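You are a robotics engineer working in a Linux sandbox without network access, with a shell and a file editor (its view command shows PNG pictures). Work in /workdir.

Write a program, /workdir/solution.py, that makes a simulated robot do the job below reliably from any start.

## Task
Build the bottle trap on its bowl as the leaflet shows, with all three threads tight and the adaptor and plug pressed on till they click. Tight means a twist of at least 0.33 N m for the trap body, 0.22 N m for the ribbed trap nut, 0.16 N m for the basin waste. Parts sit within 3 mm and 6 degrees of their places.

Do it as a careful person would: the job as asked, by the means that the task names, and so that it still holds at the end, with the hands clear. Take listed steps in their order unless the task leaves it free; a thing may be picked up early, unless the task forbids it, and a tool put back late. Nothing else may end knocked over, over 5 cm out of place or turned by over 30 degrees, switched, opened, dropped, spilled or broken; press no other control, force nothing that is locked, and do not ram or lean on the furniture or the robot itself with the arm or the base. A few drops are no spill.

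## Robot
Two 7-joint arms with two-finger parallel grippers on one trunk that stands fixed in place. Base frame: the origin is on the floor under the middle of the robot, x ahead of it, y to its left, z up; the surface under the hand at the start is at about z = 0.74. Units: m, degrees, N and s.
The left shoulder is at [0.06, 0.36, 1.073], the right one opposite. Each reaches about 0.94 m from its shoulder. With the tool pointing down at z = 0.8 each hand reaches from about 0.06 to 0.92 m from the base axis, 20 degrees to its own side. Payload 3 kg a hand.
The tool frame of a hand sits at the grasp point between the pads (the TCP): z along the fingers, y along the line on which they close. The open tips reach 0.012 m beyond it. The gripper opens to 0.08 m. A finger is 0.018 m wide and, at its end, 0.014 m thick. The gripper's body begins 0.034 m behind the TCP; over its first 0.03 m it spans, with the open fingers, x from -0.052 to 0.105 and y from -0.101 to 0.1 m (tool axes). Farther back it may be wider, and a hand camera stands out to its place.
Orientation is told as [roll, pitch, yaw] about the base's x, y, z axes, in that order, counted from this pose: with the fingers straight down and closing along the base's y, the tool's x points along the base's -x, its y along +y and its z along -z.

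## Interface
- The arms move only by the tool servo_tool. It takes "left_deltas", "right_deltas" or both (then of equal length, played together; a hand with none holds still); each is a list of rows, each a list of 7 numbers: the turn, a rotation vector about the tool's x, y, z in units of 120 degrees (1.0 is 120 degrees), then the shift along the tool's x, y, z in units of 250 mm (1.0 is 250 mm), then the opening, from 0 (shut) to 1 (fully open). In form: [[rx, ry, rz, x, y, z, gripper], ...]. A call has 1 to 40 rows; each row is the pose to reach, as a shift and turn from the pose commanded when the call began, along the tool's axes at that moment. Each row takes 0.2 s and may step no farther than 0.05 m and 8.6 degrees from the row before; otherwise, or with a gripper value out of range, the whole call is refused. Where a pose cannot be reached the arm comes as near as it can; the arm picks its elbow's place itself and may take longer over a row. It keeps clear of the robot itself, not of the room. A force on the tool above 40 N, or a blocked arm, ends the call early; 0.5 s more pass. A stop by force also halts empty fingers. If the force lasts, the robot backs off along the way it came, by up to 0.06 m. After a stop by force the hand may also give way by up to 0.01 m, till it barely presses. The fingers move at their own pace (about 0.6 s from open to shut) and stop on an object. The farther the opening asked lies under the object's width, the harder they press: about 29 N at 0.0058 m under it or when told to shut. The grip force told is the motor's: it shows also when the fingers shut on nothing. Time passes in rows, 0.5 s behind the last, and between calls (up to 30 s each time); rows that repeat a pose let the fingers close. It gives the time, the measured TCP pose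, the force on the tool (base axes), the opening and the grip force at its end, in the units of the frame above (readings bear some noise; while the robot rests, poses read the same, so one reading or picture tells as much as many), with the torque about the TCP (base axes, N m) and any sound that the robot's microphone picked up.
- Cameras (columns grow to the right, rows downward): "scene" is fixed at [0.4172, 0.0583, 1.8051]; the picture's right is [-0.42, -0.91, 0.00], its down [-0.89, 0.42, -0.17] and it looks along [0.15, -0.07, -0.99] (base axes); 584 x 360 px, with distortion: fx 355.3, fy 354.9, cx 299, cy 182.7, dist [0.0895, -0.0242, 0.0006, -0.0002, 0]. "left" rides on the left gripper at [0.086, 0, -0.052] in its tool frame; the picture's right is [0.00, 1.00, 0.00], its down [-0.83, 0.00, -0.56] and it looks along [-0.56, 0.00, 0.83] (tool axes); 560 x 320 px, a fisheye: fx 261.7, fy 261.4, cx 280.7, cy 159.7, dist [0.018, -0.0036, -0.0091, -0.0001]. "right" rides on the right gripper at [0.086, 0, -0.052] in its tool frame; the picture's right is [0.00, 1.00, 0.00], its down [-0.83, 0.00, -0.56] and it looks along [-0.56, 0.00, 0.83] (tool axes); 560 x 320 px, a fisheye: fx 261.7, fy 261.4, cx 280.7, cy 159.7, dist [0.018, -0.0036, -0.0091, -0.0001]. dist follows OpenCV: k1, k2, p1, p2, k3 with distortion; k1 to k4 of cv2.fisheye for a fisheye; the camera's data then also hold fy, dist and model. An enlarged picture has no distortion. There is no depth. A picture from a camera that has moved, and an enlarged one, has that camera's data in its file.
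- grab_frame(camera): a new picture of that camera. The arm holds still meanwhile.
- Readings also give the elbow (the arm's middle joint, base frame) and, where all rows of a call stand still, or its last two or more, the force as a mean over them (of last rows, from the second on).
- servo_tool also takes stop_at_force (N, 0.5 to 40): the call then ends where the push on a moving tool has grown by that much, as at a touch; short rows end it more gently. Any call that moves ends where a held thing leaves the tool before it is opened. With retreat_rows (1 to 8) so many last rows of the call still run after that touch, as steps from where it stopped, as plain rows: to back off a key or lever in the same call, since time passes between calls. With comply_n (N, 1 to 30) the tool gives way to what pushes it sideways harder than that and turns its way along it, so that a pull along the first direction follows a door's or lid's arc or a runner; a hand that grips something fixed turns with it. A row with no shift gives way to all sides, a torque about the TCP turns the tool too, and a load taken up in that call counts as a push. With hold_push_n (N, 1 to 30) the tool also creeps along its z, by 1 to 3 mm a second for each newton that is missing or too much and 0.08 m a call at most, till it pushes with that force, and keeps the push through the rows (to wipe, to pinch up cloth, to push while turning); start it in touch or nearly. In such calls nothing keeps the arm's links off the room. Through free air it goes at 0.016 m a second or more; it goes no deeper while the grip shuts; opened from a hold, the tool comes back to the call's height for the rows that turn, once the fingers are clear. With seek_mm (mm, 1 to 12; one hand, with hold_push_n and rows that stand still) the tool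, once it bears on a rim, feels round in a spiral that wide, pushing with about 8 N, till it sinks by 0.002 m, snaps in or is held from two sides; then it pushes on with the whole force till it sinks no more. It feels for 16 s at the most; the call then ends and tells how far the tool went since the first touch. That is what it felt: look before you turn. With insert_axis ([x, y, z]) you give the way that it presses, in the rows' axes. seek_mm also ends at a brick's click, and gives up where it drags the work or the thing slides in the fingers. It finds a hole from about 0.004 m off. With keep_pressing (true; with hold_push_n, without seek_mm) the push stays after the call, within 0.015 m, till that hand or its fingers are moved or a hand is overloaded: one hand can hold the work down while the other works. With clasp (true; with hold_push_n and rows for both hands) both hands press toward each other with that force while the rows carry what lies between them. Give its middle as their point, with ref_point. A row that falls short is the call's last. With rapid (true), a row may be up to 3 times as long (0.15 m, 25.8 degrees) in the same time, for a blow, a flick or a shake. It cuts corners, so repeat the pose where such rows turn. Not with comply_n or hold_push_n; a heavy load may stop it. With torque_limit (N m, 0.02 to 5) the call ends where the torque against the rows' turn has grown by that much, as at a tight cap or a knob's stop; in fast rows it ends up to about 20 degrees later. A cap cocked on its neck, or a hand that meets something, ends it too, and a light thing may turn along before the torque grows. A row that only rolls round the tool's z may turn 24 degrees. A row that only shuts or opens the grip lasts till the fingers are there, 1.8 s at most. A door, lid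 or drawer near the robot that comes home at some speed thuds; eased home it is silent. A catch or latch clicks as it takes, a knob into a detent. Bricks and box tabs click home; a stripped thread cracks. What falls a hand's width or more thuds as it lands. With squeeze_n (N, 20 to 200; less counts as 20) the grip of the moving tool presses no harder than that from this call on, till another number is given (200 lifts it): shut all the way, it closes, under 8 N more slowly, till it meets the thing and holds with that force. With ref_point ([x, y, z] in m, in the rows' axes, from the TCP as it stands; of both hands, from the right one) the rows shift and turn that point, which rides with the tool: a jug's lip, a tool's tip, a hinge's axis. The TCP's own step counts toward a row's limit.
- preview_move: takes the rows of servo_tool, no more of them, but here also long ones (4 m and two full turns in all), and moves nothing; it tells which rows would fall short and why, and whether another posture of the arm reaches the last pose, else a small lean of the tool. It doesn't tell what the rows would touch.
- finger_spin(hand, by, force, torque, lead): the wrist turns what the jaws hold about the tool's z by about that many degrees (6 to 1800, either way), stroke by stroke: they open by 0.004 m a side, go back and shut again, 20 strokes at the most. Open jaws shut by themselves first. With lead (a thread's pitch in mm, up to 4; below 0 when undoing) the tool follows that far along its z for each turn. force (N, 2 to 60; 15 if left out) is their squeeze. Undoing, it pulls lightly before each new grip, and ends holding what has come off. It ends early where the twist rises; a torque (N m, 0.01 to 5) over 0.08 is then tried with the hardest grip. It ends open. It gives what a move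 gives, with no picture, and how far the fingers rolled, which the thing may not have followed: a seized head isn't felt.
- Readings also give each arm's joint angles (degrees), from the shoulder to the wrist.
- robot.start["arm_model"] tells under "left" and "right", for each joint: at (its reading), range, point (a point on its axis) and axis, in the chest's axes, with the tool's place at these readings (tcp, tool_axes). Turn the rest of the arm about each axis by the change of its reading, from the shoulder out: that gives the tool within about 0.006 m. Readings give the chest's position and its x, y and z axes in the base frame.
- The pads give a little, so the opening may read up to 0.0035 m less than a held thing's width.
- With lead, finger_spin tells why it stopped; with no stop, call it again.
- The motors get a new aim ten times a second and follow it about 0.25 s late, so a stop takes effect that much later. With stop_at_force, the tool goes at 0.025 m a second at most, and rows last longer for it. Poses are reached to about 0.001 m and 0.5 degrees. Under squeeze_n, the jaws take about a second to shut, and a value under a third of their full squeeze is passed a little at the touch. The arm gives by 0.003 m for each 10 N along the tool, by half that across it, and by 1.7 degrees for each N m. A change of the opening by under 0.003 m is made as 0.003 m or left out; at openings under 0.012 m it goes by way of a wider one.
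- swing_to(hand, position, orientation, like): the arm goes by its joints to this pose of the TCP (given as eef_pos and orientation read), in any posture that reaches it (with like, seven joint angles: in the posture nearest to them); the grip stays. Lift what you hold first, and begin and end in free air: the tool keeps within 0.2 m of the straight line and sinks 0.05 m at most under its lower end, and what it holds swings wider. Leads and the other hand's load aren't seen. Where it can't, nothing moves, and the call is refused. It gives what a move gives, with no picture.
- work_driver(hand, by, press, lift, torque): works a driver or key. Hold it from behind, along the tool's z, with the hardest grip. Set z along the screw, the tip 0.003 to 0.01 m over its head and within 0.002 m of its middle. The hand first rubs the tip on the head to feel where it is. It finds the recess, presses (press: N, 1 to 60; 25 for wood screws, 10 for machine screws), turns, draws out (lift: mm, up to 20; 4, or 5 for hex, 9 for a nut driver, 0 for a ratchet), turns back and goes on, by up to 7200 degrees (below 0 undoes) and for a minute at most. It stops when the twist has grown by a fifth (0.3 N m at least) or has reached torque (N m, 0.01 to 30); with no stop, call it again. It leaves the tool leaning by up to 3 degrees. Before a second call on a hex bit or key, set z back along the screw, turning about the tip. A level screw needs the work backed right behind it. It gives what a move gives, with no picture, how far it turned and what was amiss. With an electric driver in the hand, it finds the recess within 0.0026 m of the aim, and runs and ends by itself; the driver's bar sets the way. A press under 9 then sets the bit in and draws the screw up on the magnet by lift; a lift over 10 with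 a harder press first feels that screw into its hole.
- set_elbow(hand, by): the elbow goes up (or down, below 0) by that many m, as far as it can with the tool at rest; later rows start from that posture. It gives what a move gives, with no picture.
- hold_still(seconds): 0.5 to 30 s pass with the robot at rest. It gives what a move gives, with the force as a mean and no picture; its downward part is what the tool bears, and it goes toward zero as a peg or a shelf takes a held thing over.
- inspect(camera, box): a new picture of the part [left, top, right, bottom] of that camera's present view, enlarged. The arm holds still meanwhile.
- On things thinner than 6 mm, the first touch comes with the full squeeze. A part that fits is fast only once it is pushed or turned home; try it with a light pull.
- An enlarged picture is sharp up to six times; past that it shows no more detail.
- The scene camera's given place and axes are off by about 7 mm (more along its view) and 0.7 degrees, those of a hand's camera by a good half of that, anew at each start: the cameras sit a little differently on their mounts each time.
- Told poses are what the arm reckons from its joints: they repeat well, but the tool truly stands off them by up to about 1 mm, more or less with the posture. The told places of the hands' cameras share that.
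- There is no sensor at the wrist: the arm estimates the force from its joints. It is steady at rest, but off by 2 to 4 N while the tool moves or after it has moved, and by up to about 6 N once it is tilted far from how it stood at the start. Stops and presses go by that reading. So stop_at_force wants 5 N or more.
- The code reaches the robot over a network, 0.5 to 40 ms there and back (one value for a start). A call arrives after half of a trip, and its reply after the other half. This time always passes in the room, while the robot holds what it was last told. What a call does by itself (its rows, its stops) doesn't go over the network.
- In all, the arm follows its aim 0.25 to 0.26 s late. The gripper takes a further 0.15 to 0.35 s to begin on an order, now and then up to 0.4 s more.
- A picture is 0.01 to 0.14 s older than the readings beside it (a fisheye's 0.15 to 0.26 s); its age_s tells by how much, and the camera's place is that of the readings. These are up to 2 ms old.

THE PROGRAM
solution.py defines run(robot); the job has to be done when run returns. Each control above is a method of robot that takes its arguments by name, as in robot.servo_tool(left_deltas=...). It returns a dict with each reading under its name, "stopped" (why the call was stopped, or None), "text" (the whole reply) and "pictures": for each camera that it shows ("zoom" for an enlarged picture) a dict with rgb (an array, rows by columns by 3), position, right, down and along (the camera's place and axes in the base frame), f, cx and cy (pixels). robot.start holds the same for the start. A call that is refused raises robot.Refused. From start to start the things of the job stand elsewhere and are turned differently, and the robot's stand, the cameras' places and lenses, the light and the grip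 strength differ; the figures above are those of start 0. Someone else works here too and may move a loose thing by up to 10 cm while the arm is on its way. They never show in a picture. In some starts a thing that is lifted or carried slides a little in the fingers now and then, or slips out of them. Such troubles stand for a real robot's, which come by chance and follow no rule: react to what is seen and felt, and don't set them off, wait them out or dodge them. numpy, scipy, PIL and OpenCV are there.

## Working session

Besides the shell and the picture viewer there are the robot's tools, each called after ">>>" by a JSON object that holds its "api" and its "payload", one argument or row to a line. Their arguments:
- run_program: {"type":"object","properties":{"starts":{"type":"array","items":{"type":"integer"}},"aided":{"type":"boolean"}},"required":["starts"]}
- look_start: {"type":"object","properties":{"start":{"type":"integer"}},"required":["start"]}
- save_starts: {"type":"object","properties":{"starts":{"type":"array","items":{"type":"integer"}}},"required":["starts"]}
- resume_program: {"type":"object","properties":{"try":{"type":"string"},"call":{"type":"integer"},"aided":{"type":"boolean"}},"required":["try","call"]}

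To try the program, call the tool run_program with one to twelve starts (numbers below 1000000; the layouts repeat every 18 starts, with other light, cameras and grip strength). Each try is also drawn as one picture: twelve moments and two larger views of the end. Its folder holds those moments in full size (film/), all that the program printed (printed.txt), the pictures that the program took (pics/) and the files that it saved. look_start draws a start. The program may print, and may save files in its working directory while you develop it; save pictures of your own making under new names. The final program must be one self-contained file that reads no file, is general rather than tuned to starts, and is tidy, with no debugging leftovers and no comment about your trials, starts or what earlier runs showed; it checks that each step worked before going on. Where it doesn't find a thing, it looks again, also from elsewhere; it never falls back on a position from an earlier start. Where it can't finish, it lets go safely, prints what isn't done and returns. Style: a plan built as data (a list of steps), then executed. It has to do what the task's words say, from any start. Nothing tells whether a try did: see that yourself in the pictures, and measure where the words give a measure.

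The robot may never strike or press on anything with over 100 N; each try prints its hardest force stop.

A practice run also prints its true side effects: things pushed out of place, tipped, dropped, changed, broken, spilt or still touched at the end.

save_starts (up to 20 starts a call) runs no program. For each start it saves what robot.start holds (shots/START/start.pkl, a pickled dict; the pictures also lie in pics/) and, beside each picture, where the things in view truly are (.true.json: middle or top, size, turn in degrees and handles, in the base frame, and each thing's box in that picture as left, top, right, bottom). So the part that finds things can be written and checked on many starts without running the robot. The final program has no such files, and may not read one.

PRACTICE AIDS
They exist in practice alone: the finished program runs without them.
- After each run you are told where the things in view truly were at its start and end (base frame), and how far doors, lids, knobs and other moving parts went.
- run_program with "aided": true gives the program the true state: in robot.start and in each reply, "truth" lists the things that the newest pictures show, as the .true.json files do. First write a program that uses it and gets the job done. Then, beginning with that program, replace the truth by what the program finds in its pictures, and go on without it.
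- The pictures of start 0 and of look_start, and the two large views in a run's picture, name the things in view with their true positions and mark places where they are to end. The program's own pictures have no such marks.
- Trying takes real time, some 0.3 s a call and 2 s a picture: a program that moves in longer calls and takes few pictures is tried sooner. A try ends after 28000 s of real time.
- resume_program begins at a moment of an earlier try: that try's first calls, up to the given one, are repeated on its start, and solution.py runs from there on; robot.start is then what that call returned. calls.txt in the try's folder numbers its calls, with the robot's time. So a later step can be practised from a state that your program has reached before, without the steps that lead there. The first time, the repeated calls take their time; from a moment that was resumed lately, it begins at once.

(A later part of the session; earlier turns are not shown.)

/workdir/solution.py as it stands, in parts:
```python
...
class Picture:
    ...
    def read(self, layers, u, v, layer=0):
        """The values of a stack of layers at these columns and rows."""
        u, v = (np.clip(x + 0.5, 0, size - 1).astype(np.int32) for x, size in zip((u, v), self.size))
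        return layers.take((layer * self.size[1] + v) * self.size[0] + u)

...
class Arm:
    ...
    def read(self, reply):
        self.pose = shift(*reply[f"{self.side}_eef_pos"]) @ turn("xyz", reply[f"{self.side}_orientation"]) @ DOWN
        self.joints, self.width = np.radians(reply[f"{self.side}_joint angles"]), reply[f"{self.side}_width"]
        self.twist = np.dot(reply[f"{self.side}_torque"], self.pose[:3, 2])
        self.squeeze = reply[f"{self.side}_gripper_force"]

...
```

View /tmp/slip368.png

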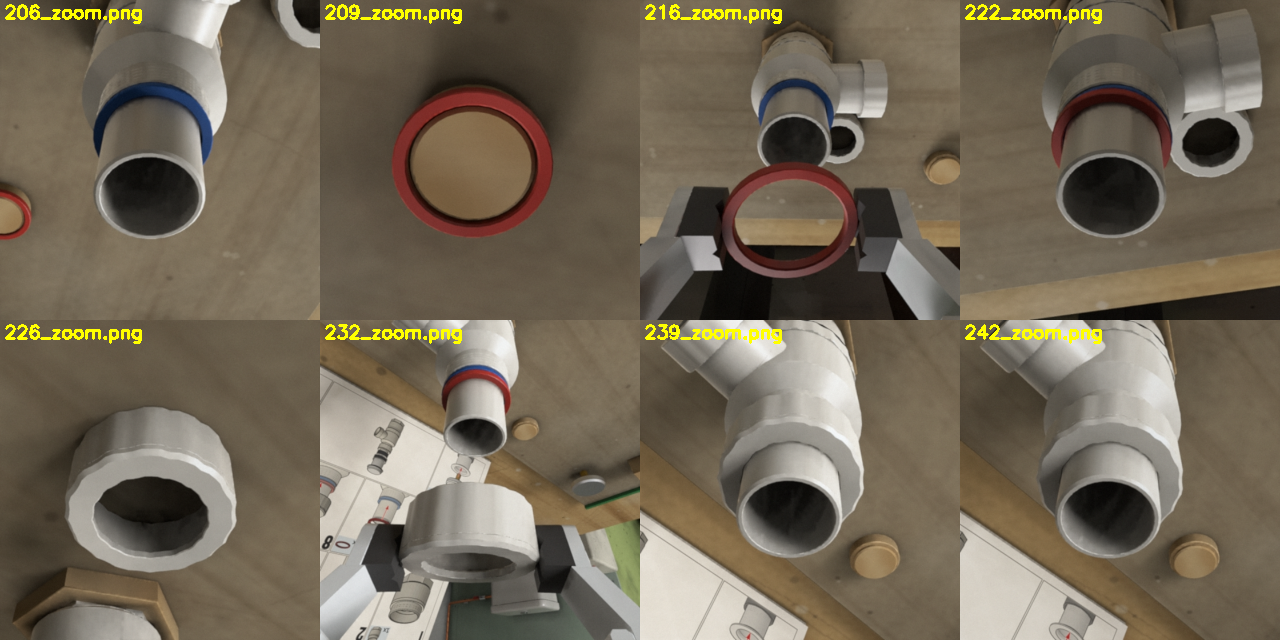

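>>> {"api": "run_program", "payload": {
  "starts": [372,373,374,375,376,377,390,391,392,393,394,395]
}}

```text
start 372: the program ran to its end; ended at 1033 s after 389 calls; force stops 0; side effects: none; picture: runs/057_start372/film.png
truly, at the start (base frame, m): bowl seal middle [0.573, 0.25, 0.763], turned -90.0 degrees; dip tube middle [0.761, -0.104, 0.776], turned 124.0 degrees; inlet pipe middle [0.673, 0.115, 0.796], turned 100.0 degrees; cone seal middle [0.573, -0.15, 0.763], turned -90.0 degrees; slip ring middle [0.743, 0.15, 0.763], turned -90.0 degrees; trap body middle [0.706, -0.302, 0.778], turned -65.0 degrees; ribbed trap nut middle [0.808, 0.121, 0.758], turned 88.0 degrees; waste adaptor middle [0.508, -0.297, 0.77], turned 79.0 degrees; basin waste middle [0.726, 0.382, 0.776], turned 12.0 degrees; click plug middle [0.737, 0.272, 0.769], turned 119.0 degrees; bottle trap board middle [0.648, 0.0, 0.759], turned -90.0 degrees; trap bowl middle [0.683, 0.0, 0.778], turned -90.0 degrees
truly, at the end (base frame, m): bowl seal middle [0.683, 0.0, 0.794], turned -64.0 degrees; dip tube middle [0.683, 0.0, 0.796], turned 121.0 degrees; inlet pipe middle [0.684, 0.0, 0.864], turned 98.0 degrees; cone seal middle [0.684, 0.0, 0.874], turned -90.0 degrees; slip ring middle [0.684, 0.0, 0.878], turned -92.0 degrees; trap body middle [0.683, -0.014, 0.833], turned -90.0 degrees; ribbed trap nut middle [0.683, 0.0, 0.873], turned -90.0 degrees; waste adaptor middle [0.684, 0.0, 0.908], turned 80.0 degrees; basin waste middle [0.684, 0.0, 0.936], turned 12.0 degrees; click plug middle [0.684, 0.0, 0.953], turned 119.0 degrees
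truly, parts that move: bench leaf turns from 0 (shut) to 90 (open) degrees: -0 at the start, -0 to -0 on the way, -0 at the end
The trap body is tight at 0.63 N m.
While trying to put the cone seal onto the inlet pipe: the cone seal does not sit right.
The trap nut is tight at 0.35 N m.
The basin waste is tight at 0.57 N m.
The bottle trap is built.

start 373: the program ran to its end; ended at 999 s after 367 calls; force stops 0; side effects: none; picture: runs/057_start373/film.png
truly, at the start (base frame, m): bowl seal middle [0.423, 0.15, 0.763], turned -90.0 degrees; dip tube middle [0.58, -0.171, 0.776], turned -158.0 degrees; inlet pipe middle [0.473, 0.058, 0.796], turned -23.0 degrees; cone seal middle [0.423, -0.25, 0.763], turned -90.0 degrees; slip ring middle [0.593, 0.05, 0.763], turned -90.0 degrees; trap body middle [0.469, -0.424, 0.778], turned 147.0 degrees; ribbed trap nut middle [0.415, -0.149, 0.762], turned -102.0 degrees; waste adaptor middle [0.602, -0.329, 0.77], turned 78.0 degrees; basin waste middle [0.596, 0.239, 0.776], turned 85.0 degrees; click plug middle [0.539, 0.136, 0.769], turned 144.0 degrees; bottle trap leaflet middle [0.764, -0.207, 0.873], turned -88.0 degrees; trap bowl middle [0.533, -0.1, 0.778], turned -90.0 degrees; bottle trap board middle [0.498, -0.1, 0.759], turned -90.0 degrees
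truly, at the end (base frame, m): bowl seal middle [0.533, -0.1, 0.794], turned -97.0 degrees; dip tube middle [0.534, -0.1, 0.796], turned -160.0 degrees; inlet pipe middle [0.533, -0.1, 0.864], turned -22.0 degrees; cone seal middle [0.533, -0.1, 0.874], turned -90.0 degrees; slip ring middle [0.533, -0.1, 0.878], turned -101.0 degrees; trap body middle [0.533, -0.114, 0.833], turned -93.0 degrees; ribbed trap nut middle [0.533, -0.1, 0.873], turned 55.0 degrees; waste adaptor middle [0.533, -0.1, 0.908], turned 78.0 degrees; basin waste middle [0.533, -0.1, 0.936], turned 86.0 degrees; click plug middle [0.533, -0.1, 0.953], turned 144.0 degrees
The trap body is tight at 0.49 N m.
The trap nut is tight at 0.43 N m.
The basin waste is tight at 0.31 N m.
The bottle trap is built.

start 374: the program ran to its end; ended at 1033 s after 368 calls; force stops 0; side effects: none; picture: runs/057_start374/film.png
truly, at the start (base frame, m): bowl seal middle [0.473, 0.15, 0.763], turned -90.0 degrees; dip tube middle [0.486, -0.176, 0.776], turned 95.0 degrees; inlet pipe middle [0.606, -0.034, 0.796], turned -78.0 degrees; cone seal middle [0.473, -0.25, 0.763], turned -90.0 degrees; slip ring middle [0.643, 0.05, 0.763], turned -90.0 degrees; trap body middle [0.513, -0.334, 0.778], turned -167.0 degrees; ribbed trap nut middle [0.663, -0.143, 0.762], turned -27.0 degrees; waste adaptor middle [0.553, -0.429, 0.77], turned -80.0 degrees; basin waste middle [0.619, 0.129, 0.776], turned 69.0 degrees; click plug middle [0.481, 0.243, 0.769], turned 113.0 degrees; trap bowl middle [0.583, -0.1, 0.778], turned -90.0 degrees; bottle trap board middle [0.548, -0.1, 0.759], turned -90.0 degrees; bottle trap leaflet middle [0.846, -0.085, 0.873], turned -91.0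 degrees
truly, at the end (base frame, m): bowl seal middle [0.583, -0.1, 0.794], turned -93.0 degrees; dip tube middle [0.584, -0.1, 0.796], turned 95.0 degrees; inlet pipe middle [0.583, -0.101, 0.864], turned -90.0 degrees; cone seal middle [0.583, -0.101, 0.874], turned -88.0 degrees; slip ring middle [0.583, -0.101, 0.878], turned -92.0 degrees; trap body middle [0.583, -0.114, 0.833], turned -91.0 degrees; ribbed trap nut middle [0.583, -0.1, 0.873], turned 142.0 degrees; waste adaptor middle [0.583, -0.101, 0.908], turned -86.0 degrees; basin waste middle [0.583, -0.101, 0.936], turned 62.0 degrees; click plug middle [0.583, -0.101, 0.953], turned 113.0 degrees
The trap body is tight at 0.43 N m.
The trap nut is tight at 0.33 N m.
The basin waste is tight at 0.59 N m.
The bottle trap is built.

start 375: the program ran to its end; ended at 914 s after 336 calls; force stops 0; side effects: none; picture: runs/057_start375/film.png
truly, at the start (base frame, m): bowl seal middle [0.573, 0.25, 0.763], turned -90.0 degrees; dip tube middle [0.527, 0.083, 0.776], turned 106.0 degrees; inlet pipe middle [0.599, 0.091, 0.796], turned 85.0 degrees; cone seal middle [0.573, -0.15, 0.763], turned -90.0 degrees; slip ring middle [0.743, 0.15, 0.763], turned -90.0 degrees; trap body middle [0.67, -0.317, 0.778], turned 58.0 degrees; ribbed trap nut middle [0.679, -0.085, 0.762], turned -177.0 degrees; waste adaptor middle [0.569, -0.334, 0.77], turned -53.0 degrees; basin waste middle [0.538, 0.371, 0.776], turned -133.0 degrees; click plug middle [0.761, 0.282, 0.769], turned 153.0 degrees; bottle trap board middle [0.648, 0.0, 0.759], turned -90.0 degrees; trap bowl middle [0.683, 0.0, 0.778], turned -90.0 degrees
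truly, at the end (base frame, m): bowl seal middle [0.683, 0.0, 0.794], turned -115.0 degrees; dip tube middle [0.683, 0.0, 0.796], turned 105.0 degrees; inlet pipe middle [0.683, 0.0, 0.864], turned 84.0 degrees; cone seal middle [0.683, 0.0, 0.874], turned -87.0 degrees; slip ring middle [0.683, 0.0, 0.878], turned -89.0 degrees; trap body middle [0.683, -0.014, 0.833], turned -90.0 degrees; ribbed trap nut middle [0.683, 0.0, 0.873], turned -11.0 degrees; waste adaptor middle [0.683, 0.0, 0.908], turned -54.0 degrees; basin waste middle [0.683, 0.0, 0.936], turned -128.0 degrees; click plug middle [0.683, 0.0, 0.953], turned 148.0 degrees
The trap body is tight at 0.54 N m.
The trap nut is tight at 0.33 N m.
The basin waste is tight at 0.30 N m.
The bottle trap is built.

start 376: the program ran to its end; ended at 1017 s after 378 calls; force stops 0; side effects: none; picture: runs/057_start376/film.png
truly, at the start (base frame, m): bowl seal middle [0.623, 0.2, 0.763], turned -90.0 degrees; dip tube middle [0.584, 0.124, 0.776], turned -104.0 degrees; inlet pipe middle [0.659, -0.018, 0.796], turned -99.0 degrees; cone seal middle [0.623, -0.2, 0.763], turned -90.0 degrees; slip ring middle [0.793, 0.1, 0.763], turned -90.0 degrees; trap body middle [0.723, -0.298, 0.778], turned 36.0 degrees; ribbed trap nut middle [0.585, -0.13, 0.762], turned 84.0 degrees; waste adaptor middle [0.592, -0.356, 0.77], turned -45.0 degrees; basin waste middle [0.638, 0.323, 0.776], turned -7.0 degrees; click plug middle [0.783, 0.315, 0.769], turned -74.0 degrees; trap bowl middle [0.733, -0.05, 0.778], turned -90.0 degrees; bottle trap board middle [0.698, -0.05, 0.759], turned -90.0 degrees
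truly, at the end (base frame, m): bowl seal middle [0.733, -0.05, 0.794], turned -82.0 degrees; dip tube middle [0.733, -0.05, 0.796], turned -105.0 degrees; inlet pipe middle [0.733, -0.05, 0.864], turned -99.0 degrees; cone seal middle [0.733, -0.05, 0.874], turned -92.0 degrees; slip ring middle [0.733, -0.05, 0.878], turned -96.0 degrees; trap body middle [0.733, -0.064, 0.833], turned -91.0 degrees; ribbed trap nut middle [0.733, -0.05, 0.873], turned -113.0 degrees; waste adaptor middle [0.733, -0.05, 0.908], turned -49.0 degrees; basin waste middle [0.733, -0.05, 0.936], turned 124.0 degrees; click plug middle [0.733, -0.05, 0.953], turned -75.0 degrees
The trap body is tight at 0.51 N m.
The trap nut is tight at 0.36 N m.
The basin waste is tight at 0.37 N m.
The bottle trap is built.

start 377: the program ran to its end; ended at 994 s after 359 calls; force stops 0; side effects: none; picture: runs/057_start377/film.png
truly, at the start (base frame, m): bowl seal middle [0.423, 0.3, 0.763], turned -90.0 degrees; dip tube middle [0.584, -0.022, 0.776], turned 43.0 degrees; inlet pipe middle [0.52, 0.235, 0.796], turned 47.0 degrees; cone seal middle [0.423, -0.1, 0.763], turned -90.0 degrees; slip ring middle [0.593, 0.2, 0.763], turned -90.0 degrees; trap body middle [0.487, -0.221, 0.778], turned 49.0 degrees; ribbed trap nut middle [0.352, 0.078, 0.762], turned -37.0 degrees; waste adaptor middle [0.365, -0.215, 0.77], turned -170.0 degrees; basin waste middle [0.613, 0.289, 0.776], turned -172.0 degrees; click plug middle [0.557, 0.416, 0.769], turned -36.0 degrees; trap bowl middle [0.533, 0.05, 0.778], turned -90.0 degrees; bottle trap board middle [0.498, 0.05, 0.759], turned -90.0 degrees; bottle trap leaflet middle [0.789, 0.153, 0.873], turned -92.0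 degrees
truly, at the end (base frame, m): bowl seal middle [0.533, 0.05, 0.794], turned -80.0 degrees; dip tube middle [0.533, 0.05, 0.796], turned 45.0 degrees; inlet pipe middle [0.534, 0.05, 0.864], turned 45.0 degrees; cone seal middle [0.534, 0.05, 0.874], turned -96.0 degrees; slip ring middle [0.533, 0.05, 0.878], turned -94.0 degrees; trap body middle [0.534, 0.036, 0.833], turned -90.0 degrees; ribbed trap nut middle [0.534, 0.05, 0.873], turned 127.0 degrees; waste adaptor middle [0.534, 0.05, 0.908], turned -171.0 degrees; basin waste middle [0.534, 0.05, 0.936], turned -173.0 degrees; click plug middle [0.534, 0.05, 0.953], turned -35.0 degrees
truly, parts that move: bench leaf turns from 0 (shut) to 90 (open) degrees: -0 at the start, -0 to -0 on the way, -0 at the end
The trap body is tight at 0.62 N m.
The trap nut is tight at 0.34 N m.
The basin waste is tight at 0.68 N m.
The bottle trap is built.

start 390: the program ran to its end; ended at 1060 s after 379 calls; force stops 0; side effects: none; picture: runs/057_start390/film.png
truly, at the start (base frame, m): bowl seal middle [0.573, 0.25, 0.763], turned -90.0 degrees; dip tube middle [0.761, -0.104, 0.776], turned 124.0 degrees; inlet pipe middle [0.673, 0.115, 0.796], turned 100.0 degrees; cone seal middle [0.573, -0.15, 0.763], turned -90.0 degrees; slip ring middle [0.743, 0.15, 0.763], turned -90.0 degrees; trap body middle [0.706, -0.302, 0.778], turned -65.0 degrees; ribbed trap nut middle [0.808, 0.121, 0.758], turned 88.0 degrees; waste adaptor middle [0.508, -0.297, 0.77], turned 79.0 degrees; basin waste middle [0.726, 0.382, 0.776], turned 12.0 degrees; click plug middle [0.737, 0.272, 0.769], turned 119.0 degrees; bottle trap board middle [0.648, 0.0, 0.759], turned -90.0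 degrees; trap bowl middle [0.683, 0.0, 0.778], turned -90.0 degrees
truly, at the end (base frame, m): bowl seal middle [0.684, 0.0, 0.794], turned -64.0 degrees; dip tube middle [0.684, 0.0, 0.796], turned 135.0 degrees; inlet pipe middle [0.684, 0.0, 0.864], turned 97.0 degrees; cone seal middle [0.684, 0.0, 0.874], turned -93.0 degrees; slip ring middle [0.684, 0.0, 0.878], turned -94.0 degrees; trap body middle [0.684, -0.014, 0.833], turned -89.0 degrees; ribbed trap nut middle [0.684, 0.0, 0.873], turned -92.0 degrees; waste adaptor middle [0.684, 0.0, 0.908], turned 79.0 degrees; basin waste middle [0.684, 0.0, 0.936], turned 17.0 degrees; click plug middle [0.684, 0.0, 0.953], turned 120.0 degrees
truly, parts that move: bench leaf turns from 0 (shut) to 90 (open) degrees: -0 at the start, -0 to -0 on the way, -0 at the end
While trying to put the dip tube onto the bowl: the fingers missed the dip tube.
The trap body is tight at 0.52 N m.
The trap nut is tight at 0.35 N m.
The basin waste is tight at 0.28 N m.
The bottle trap is built.

start 391: the program ran to its end; ended at 1030 s after 381 calls; force stops 0; side effects: none; picture: runs/057_start391/film.png
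truly, at the start (base frame, m): bowl seal middle [0.423, 0.15, 0.763], turned -90.0 degrees; dip tube middle [0.58, -0.171, 0.776], turned -158.0 degrees; inlet pipe middle [0.473, 0.058, 0.796], turned -23.0 degrees; cone seal middle [0.423, -0.25, 0.763], turned -90.0 degrees; slip ring middle [0.593, 0.05, 0.763], turned -90.0 degrees; trap body middle [0.469, -0.424, 0.778], turned 147.0 degrees; ribbed trap nut middle [0.415, -0.149, 0.762], turned -102.0 degrees; waste adaptor middle [0.602, -0.329, 0.77], turned 78.0 degrees; basin waste middle [0.596, 0.239, 0.776], turned 85.0 degrees; click plug middle [0.539, 0.136, 0.769], turned 144.0 degrees; trap bowl middle [0.533, -0.1, 0.778], turned -90.0 degrees; bottle trap board middle [0.498, -0.1, 0.759], turned -90.0 degrees; bottle trap leaflet middle [0.764, -0.207, 0.873], turned -88.0 degrees
truly, at the end (base frame, m): bowl seal middle [0.532, -0.097, 0.794], turned -94.0 degrees; dip tube middle [0.532, -0.099, 0.796], turned -159.0 degrees; inlet pipe middle [0.532, -0.098, 0.864], turned -30.0 degrees; cone seal middle [0.532, -0.098, 0.874], turned -107.0 degrees; slip ring middle [0.532, -0.098, 0.878], turned -95.0 degrees; trap body middle [0.532, -0.112, 0.833], turned -92.0 degrees; ribbed trap nut middle [0.532, -0.098, 0.873], turned 61.0 degrees; waste adaptor middle [0.532, -0.098, 0.908], turned 73.0 degrees; basin waste middle [0.532, -0.098, 0.936], turned 79.0 degrees; click plug middle [0.532, -0.098, 0.953], turned 143.0 degrees
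truly, parts that move: bench leaf turns from 0 (shut) to 90 (open) degrees: -0 at the start, -0 to -0 on the way, -0 at the end
The trap body is tight at 0.61 N m.
The trap nut is tight at 0.36 N m.
The basin waste is tight at 0.40 N m.
The bottle trap is built.

start 392: the program ran to its end; ended at 1050 s after 385 calls; force stops 0; side effects: none; picture: runs/057_start392/film.png
truly, at the start (base frame, m): bowl seal middle [0.473, 0.15, 0.763], turned -90.0 degrees; dip tube middle [0.486, -0.176, 0.776], turned 95.0 degrees; inlet pipe middle [0.606, -0.034, 0.796], turned -78.0 degrees; cone seal middle [0.473, -0.25, 0.763], turned -90.0 degrees; slip ring middle [0.643, 0.05, 0.763], turned -90.0 degrees; trap body middle [0.513, -0.334, 0.778], turned -167.0 degrees; ribbed trap nut middle [0.663, -0.143, 0.762], turned -27.0 degrees; waste adaptor middle [0.553, -0.429, 0.77], turned -80.0 degrees; basin waste middle [0.619, 0.129, 0.776], turned 69.0 degrees; click plug middle [0.481, 0.243, 0.769], turned 113.0 degrees; trap bowl middle [0.583, -0.1, 0.778], turned -90.0 degrees; bottle trap board middle [0.548, -0.1, 0.759], turned -90.0 degrees; bottle trap leaflet middle [0.846, -0.085, 0.873], turned -91.0 degrees
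truly, at the end (base frame, m): bowl seal middle [0.583, -0.1, 0.794], turned -61.0 degrees; dip tube middle [0.584, -0.1, 0.796], turned 97.0 degrees; inlet pipe middle [0.583, -0.101, 0.864], turned -78.0 degrees; cone seal middle [0.583, -0.101, 0.874], turned -87.0 degrees; slip ring middle [0.583, -0.101, 0.878], turned -95.0 degrees; trap body middle [0.583, -0.114, 0.833], turned -92.0 degrees; ribbed trap nut middle [0.583, -0.1, 0.873], turned 137.0 degrees; waste adaptor middle [0.583, -0.101, 0.908], turned -87.0 degrees; basin waste middle [0.583, -0.101, 0.936], turned 61.0 degrees; click plug middle [0.583, -0.101, 0.953], turned 113.0 degrees
truly, parts that move: bench leaf turns from 0 (shut) to 90 (open) degrees: -0 at the start, -0 to -0 on the way, -0 at the end
The trap body is tight at 0.47 N m.
The trap nut is tight at 0.39 N m.
The basin waste is tight at 0.41 N m.
The bottle trap is built.

start 393: the program ran to its end; ended at 986 s after 365 calls; force stops 0; side effects: none; picture: runs/057_start393/film.png
truly, at the start (base frame, m): bowl seal middle [0.573, 0.25, 0.763], turned -90.0 degrees; dip tube middle [0.527, 0.083, 0.776], turned 106.0 degrees; inlet pipe middle [0.599, 0.091, 0.796], turned 85.0 degrees; cone seal middle [0.573, -0.15, 0.763], turned -90.0 degrees; slip ring middle [0.743, 0.15, 0.763], turned -90.0 degrees; trap body middle [0.67, -0.317, 0.778], turned 58.0 degrees; ribbed trap nut middle [0.679, -0.085, 0.762], turned -177.0 degrees; waste adaptor middle [0.569, -0.334, 0.77], turned -53.0 degrees; basin waste middle [0.538, 0.371, 0.776], turned -133.0 degrees; click plug middle [0.761, 0.282, 0.769], turned 153.0 degrees; bottle trap board middle [0.648, 0.0, 0.759], turned -90.0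 degrees; trap bowl middle [0.683, 0.0, 0.778], turned -90.0 degrees
truly, at the end (base frame, m): bowl seal middle [0.683, 0.0, 0.794], turned -109.0 degrees; dip tube middle [0.683, 0.0, 0.796], turned 106.0 degrees; inlet pipe middle [0.683, 0.0, 0.864], turned 86.0 degrees; cone seal middle [0.683, 0.0, 0.874], turned -95.0 degrees; slip ring middle [0.684, 0.0, 0.878], turned -97.0 degrees; trap body middle [0.682, -0.014, 0.833], turned -93.0 degrees; ribbed trap nut middle [0.683, 0.0, 0.873], turned -4.0 degrees; waste adaptor middle [0.683, 0.0, 0.908], turned -53.0 degrees; basin waste middle [0.683, 0.0, 0.936], turned -133.0 degrees; click plug middle [0.684, 0.0, 0.953], turned 153.0 degrees
truly, parts that move: bench leaf turns from 0 (shut) to 90 (open) degrees: -0 at the start, -0 to -0 on the way, -0 at the end
The trap body is tight at 0.66 N m.
The trap nut is tight at 0.59 N m.
The basin waste is tight at 0.37 N m.
The bottle trap is built.

start 394: the program ran to its end; ended at 1118 s after 419 calls; force stops 0; side effects: none; picture: runs/057_start394/film.png
truly, at the start (base frame, m): bowl seal middle [0.623, 0.2, 0.763], turned -90.0 degrees; dip tube middle [0.584, 0.124, 0.776], turned -104.0 degrees; inlet pipe middle [0.659, -0.018, 0.796], turned -99.0 degrees; cone seal middle [0.623, -0.2, 0.763], turned -90.0 degrees; slip ring middle [0.793, 0.1, 0.763], turned -90.0 degrees; trap body middle [0.723, -0.298, 0.778], turned 36.0 degrees; ribbed trap nut middle [0.585, -0.13, 0.762], turned 84.0 degrees; waste adaptor middle [0.592, -0.356, 0.77], turned -45.0 degrees; basin waste middle [0.638, 0.323, 0.776], turned -7.0 degrees; click plug middle [0.783, 0.315, 0.769], turned -74.0 degrees; trap bowl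 middle [0.733, -0.05, 0.778], turned -90.0 degrees; bottle trap board middle [0.698, -0.05, 0.759], turned -90.0 degrees
truly, at the end (base frame, m): bowl seal middle [0.734, -0.05, 0.794], turned -77.0 degrees; dip tube middle [0.733, -0.05, 0.796], turned -106.0 degrees; inlet pipe middle [0.733, -0.05, 0.864], turned -115.0 degrees; cone seal middle [0.733, -0.05, 0.874], turned -94.0 degrees; slip ring middle [0.733, -0.05, 0.878], turned -97.0 degrees; trap body middle [0.733, -0.064, 0.833], turned -91.0 degrees; ribbed trap nut middle [0.733, -0.05, 0.873], turned -113.0 degrees; waste adaptor middle [0.733, -0.05, 0.908], turned -45.0 degrees; basin waste middle [0.733, -0.05, 0.936], turned -101.0 degrees; click plug middle [0.733, -0.05, 0.953], turned -75.0 degrees
The trap body is tight at 0.63 N m.
While trying to put the inlet pipe onto the trap body: the left arm can't reach there.
The trap nut is tight at 0.42 N m.
While trying to put the basin waste onto the adaptor: the basin waste slipped out of the fingers.
The basin waste is tight at 0.26 N m.
The bottle trap is built.

start 395: the program ran to its end; ended at 933 s after 344 calls; force stops 0; side effects: none; picture: runs/057_start395/film.png
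truly, at the start (base frame, m): bowl seal middle [0.423, 0.3, 0.763], turned -90.0 degrees; dip tube middle [0.584, -0.022, 0.776], turned 43.0 degrees; inlet pipe middle [0.52, 0.235, 0.796], turned 47.0 degrees; cone seal middle [0.423, -0.1, 0.763], turned -90.0 degrees; slip ring middle [0.593, 0.2, 0.763], turned -90.0 degrees; trap body middle [0.487, -0.221, 0.778], turned 49.0 degrees; ribbed trap nut middle [0.352, 0.078, 0.762], turned -37.0 degrees; waste adaptor middle [0.365, -0.215, 0.77], turned -170.0 degrees; basin waste middle [0.613, 0.289, 0.776], turned -172.0 degrees; click plug middle [0.557, 0.416, 0.769], turned -36.0 degrees; trap bowl middle [0.533, 0.05, 0.778], turned -90.0 degrees; bottle trap board middle [0.498, 0.05, 0.759], turned -90.0 degrees; bottle trap leaflet middle [0.789, 0.153, 0.873], turned -92.0 degrees
truly, at the end (base frame, m): bowl seal middle [0.533, 0.05, 0.794], turned -77.0 degrees; dip tube middle [0.533, 0.051, 0.796], turned 43.0 degrees; inlet pipe middle [0.534, 0.05, 0.864], turned 48.0 degrees; cone seal middle [0.533, 0.05, 0.874], turned -102.0 degrees; slip ring middle [0.533, 0.05, 0.878], turned -93.0 degrees; trap body middle [0.533, 0.036, 0.833], turned -91.0 degrees; ribbed trap nut middle [0.533, 0.05, 0.873], turned 126.0 degrees; waste adaptor middle [0.534, 0.05, 0.908], turned -170.0 degrees; basin waste middle [0.534, 0.05, 0.936], turned -168.0 degrees; click plug middle [0.534, 0.05, 0.953], turned -35.0 degrees
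truly, parts that move: bench leaf turns from 0 (shut) to 90 (open) degrees: -0 at the start, -0 to -0 on the way, -0 at the end
The trap body is tight at 0.56 N m.
The trap nut is tight at 0.56 N m.
The basin waste is tight at 0.35 N m.
The bottle trap is built.
```

```bash
cd /workdir && cmp solution.py runs/057_start391/solution.py && cmp solution.py runs/056_start360/solution.py && echo "same file" && python3 -m pyflakes solution.py; grep -n -i "open(\|pickle\|truth\|debug\|TODO" solution.py; grep -h "While trying" runs/056_*/printed.txt runs/057_*/printed.txt | sed 's/.*: //' | sort | uniq -c; for p in "trap body" "trap nut" "basin waste"; do grep -h "The $p is tight" runs/056_*/printed.txt runs/057_*/printed.txt | sort | sed -n '1p;$p'; done; grep -l "slipped" runs/056_*/printed.txt runs/057_*/printed.txt | wc -l
```

```text
same file
      4 the basin waste slipped out of the fingers.
      1 the cone seal does not sit right.
      1 the fingers missed the basin waste.
      2 the fingers missed the dip tube.
      1 the inlet pipe slipped out of the fingers.
      1 the left arm can't reach there.
      2 the trap body slipped out of the fingers.
      1 the trap nut slipped out of the fingers.
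The trap body is tight at 0.43 N m.
The trap body is tight at 0.69 N m.
The trap nut is tight at 0.32 N m.
The trap nut is tight at 0.59 N m.
The basin waste is tight at 0.24 N m.
The basin waste is tight at 0.68 N m.
7
python3.13: No module named pyflakes
```

View /workdir/runs/057_start391/film.png

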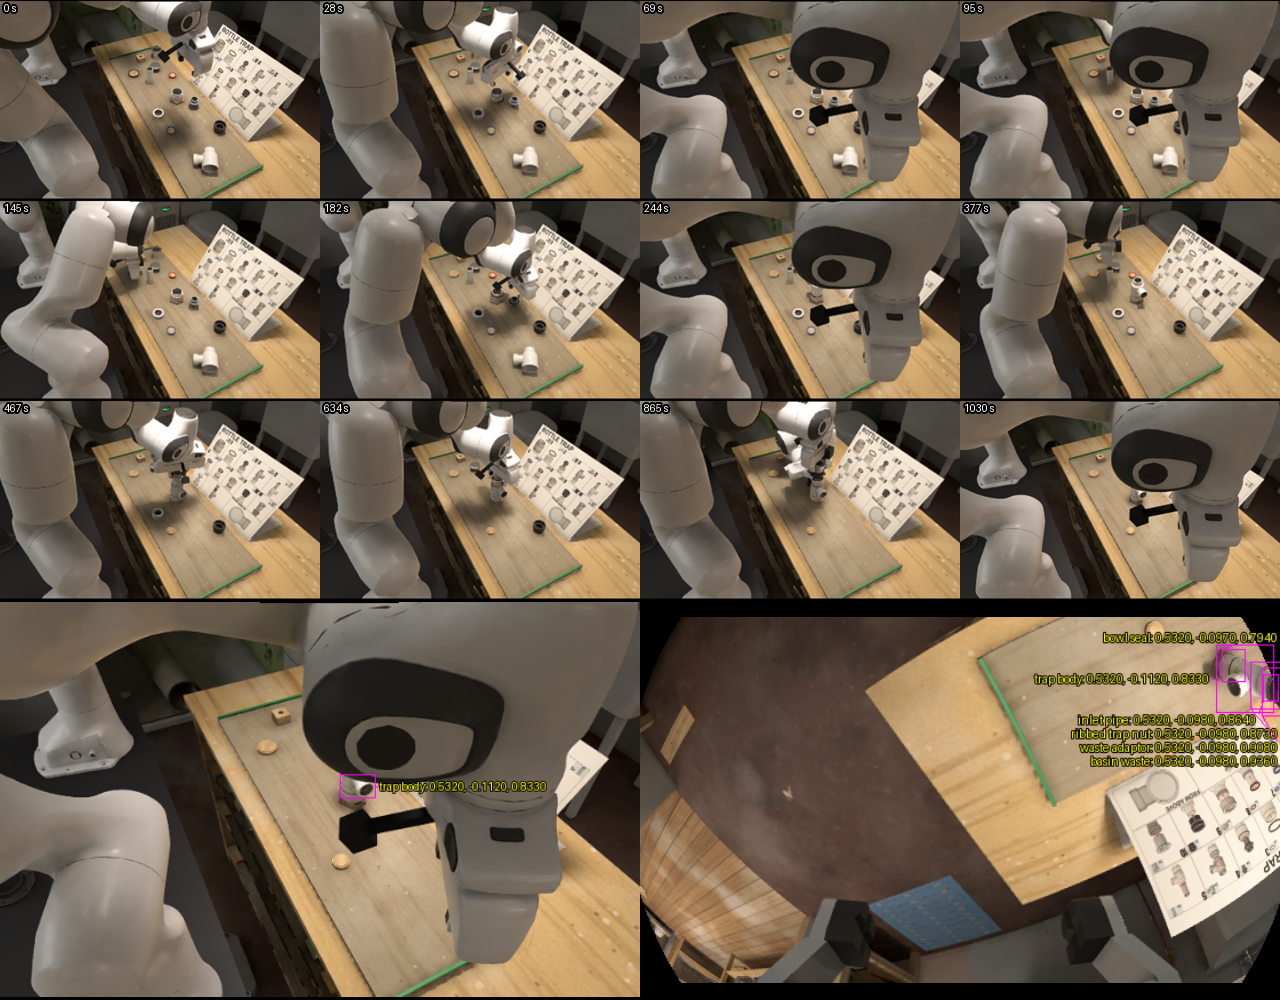

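```bash
cd /workdir && python3 - <<'P'
import ast,re,collections
s=open('solution.py').read(); t=ast.parse(s)
uses=collections.Counter([n.id for n in ast.walk(t) if isinstance(n,ast.Name) and isinstance(n.ctx,ast.Load)]+[n.attr for n in ast.walk(t) if isinstance(n,ast.Attribute) and isinstance(n.ctx,ast.Load)])
defs=[n.name for n in ast.walk(t) if isinstance(n,(ast.FunctionDef,ast.ClassDef))]+[(a.asname or a.name) for n in ast.walk(t) if isinstance(n,(ast.Import,ast.ImportFrom)) for a in n.names]
defs+=[n.id for b in t.body if isinstance(b,ast.Assign) for n in ast.walk(b) if isinstance(n,ast.Name) and isinstance(n.ctx,ast.Store)]
defs+=[n.attr for n in ast.walk(t) if isinstance(n,ast.Attribute) and isinstance(n.ctx,ast.Store)]
print('unused:',sorted({d for d in defs if not uses[d] and not d.startswith('__')}))
for f in ast.walk(t):
    if isinstance(f,ast.FunctionDef):
        ld={n.id for n in ast.walk(f) if isinstance(n,ast.Name) and isinstance(n.ctx,ast.Load)}
        st={n.id for n in ast.walk(f) if isinstance(n,ast.Name) and isinstance(n.ctx,ast.Store)}|{a.arg for a in f.args.args}
        u=st-ld-{'_','self'}
        if u: print(f.name,u)
P
grep -n "#" solution.py
```

```text
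unused: ['run']
lines {'eye'}
17:# ---------------------------------------------------------------- poses (4 x 4, metres)
120:# ---------------------------------------------------------------- shapes (given in mm)
240:# ---------------------------------------------------------------- the kit
291:# The board's origin is the foot of its bowl. Each ring is laid out on a peg.
300:# ---------------------------------------------------------------- seeing
572:# ---------------------------------------------------------------- the arms
797:# ---------------------------------------------------------------- the bench
979:# ---------------------------------------------------------------- getting about and finding things
1191:# ---------------------------------------------------------------- handling the parts
1637:# ---------------------------------------------------------------- the plan (heights in mm above the bowl's foot)
```

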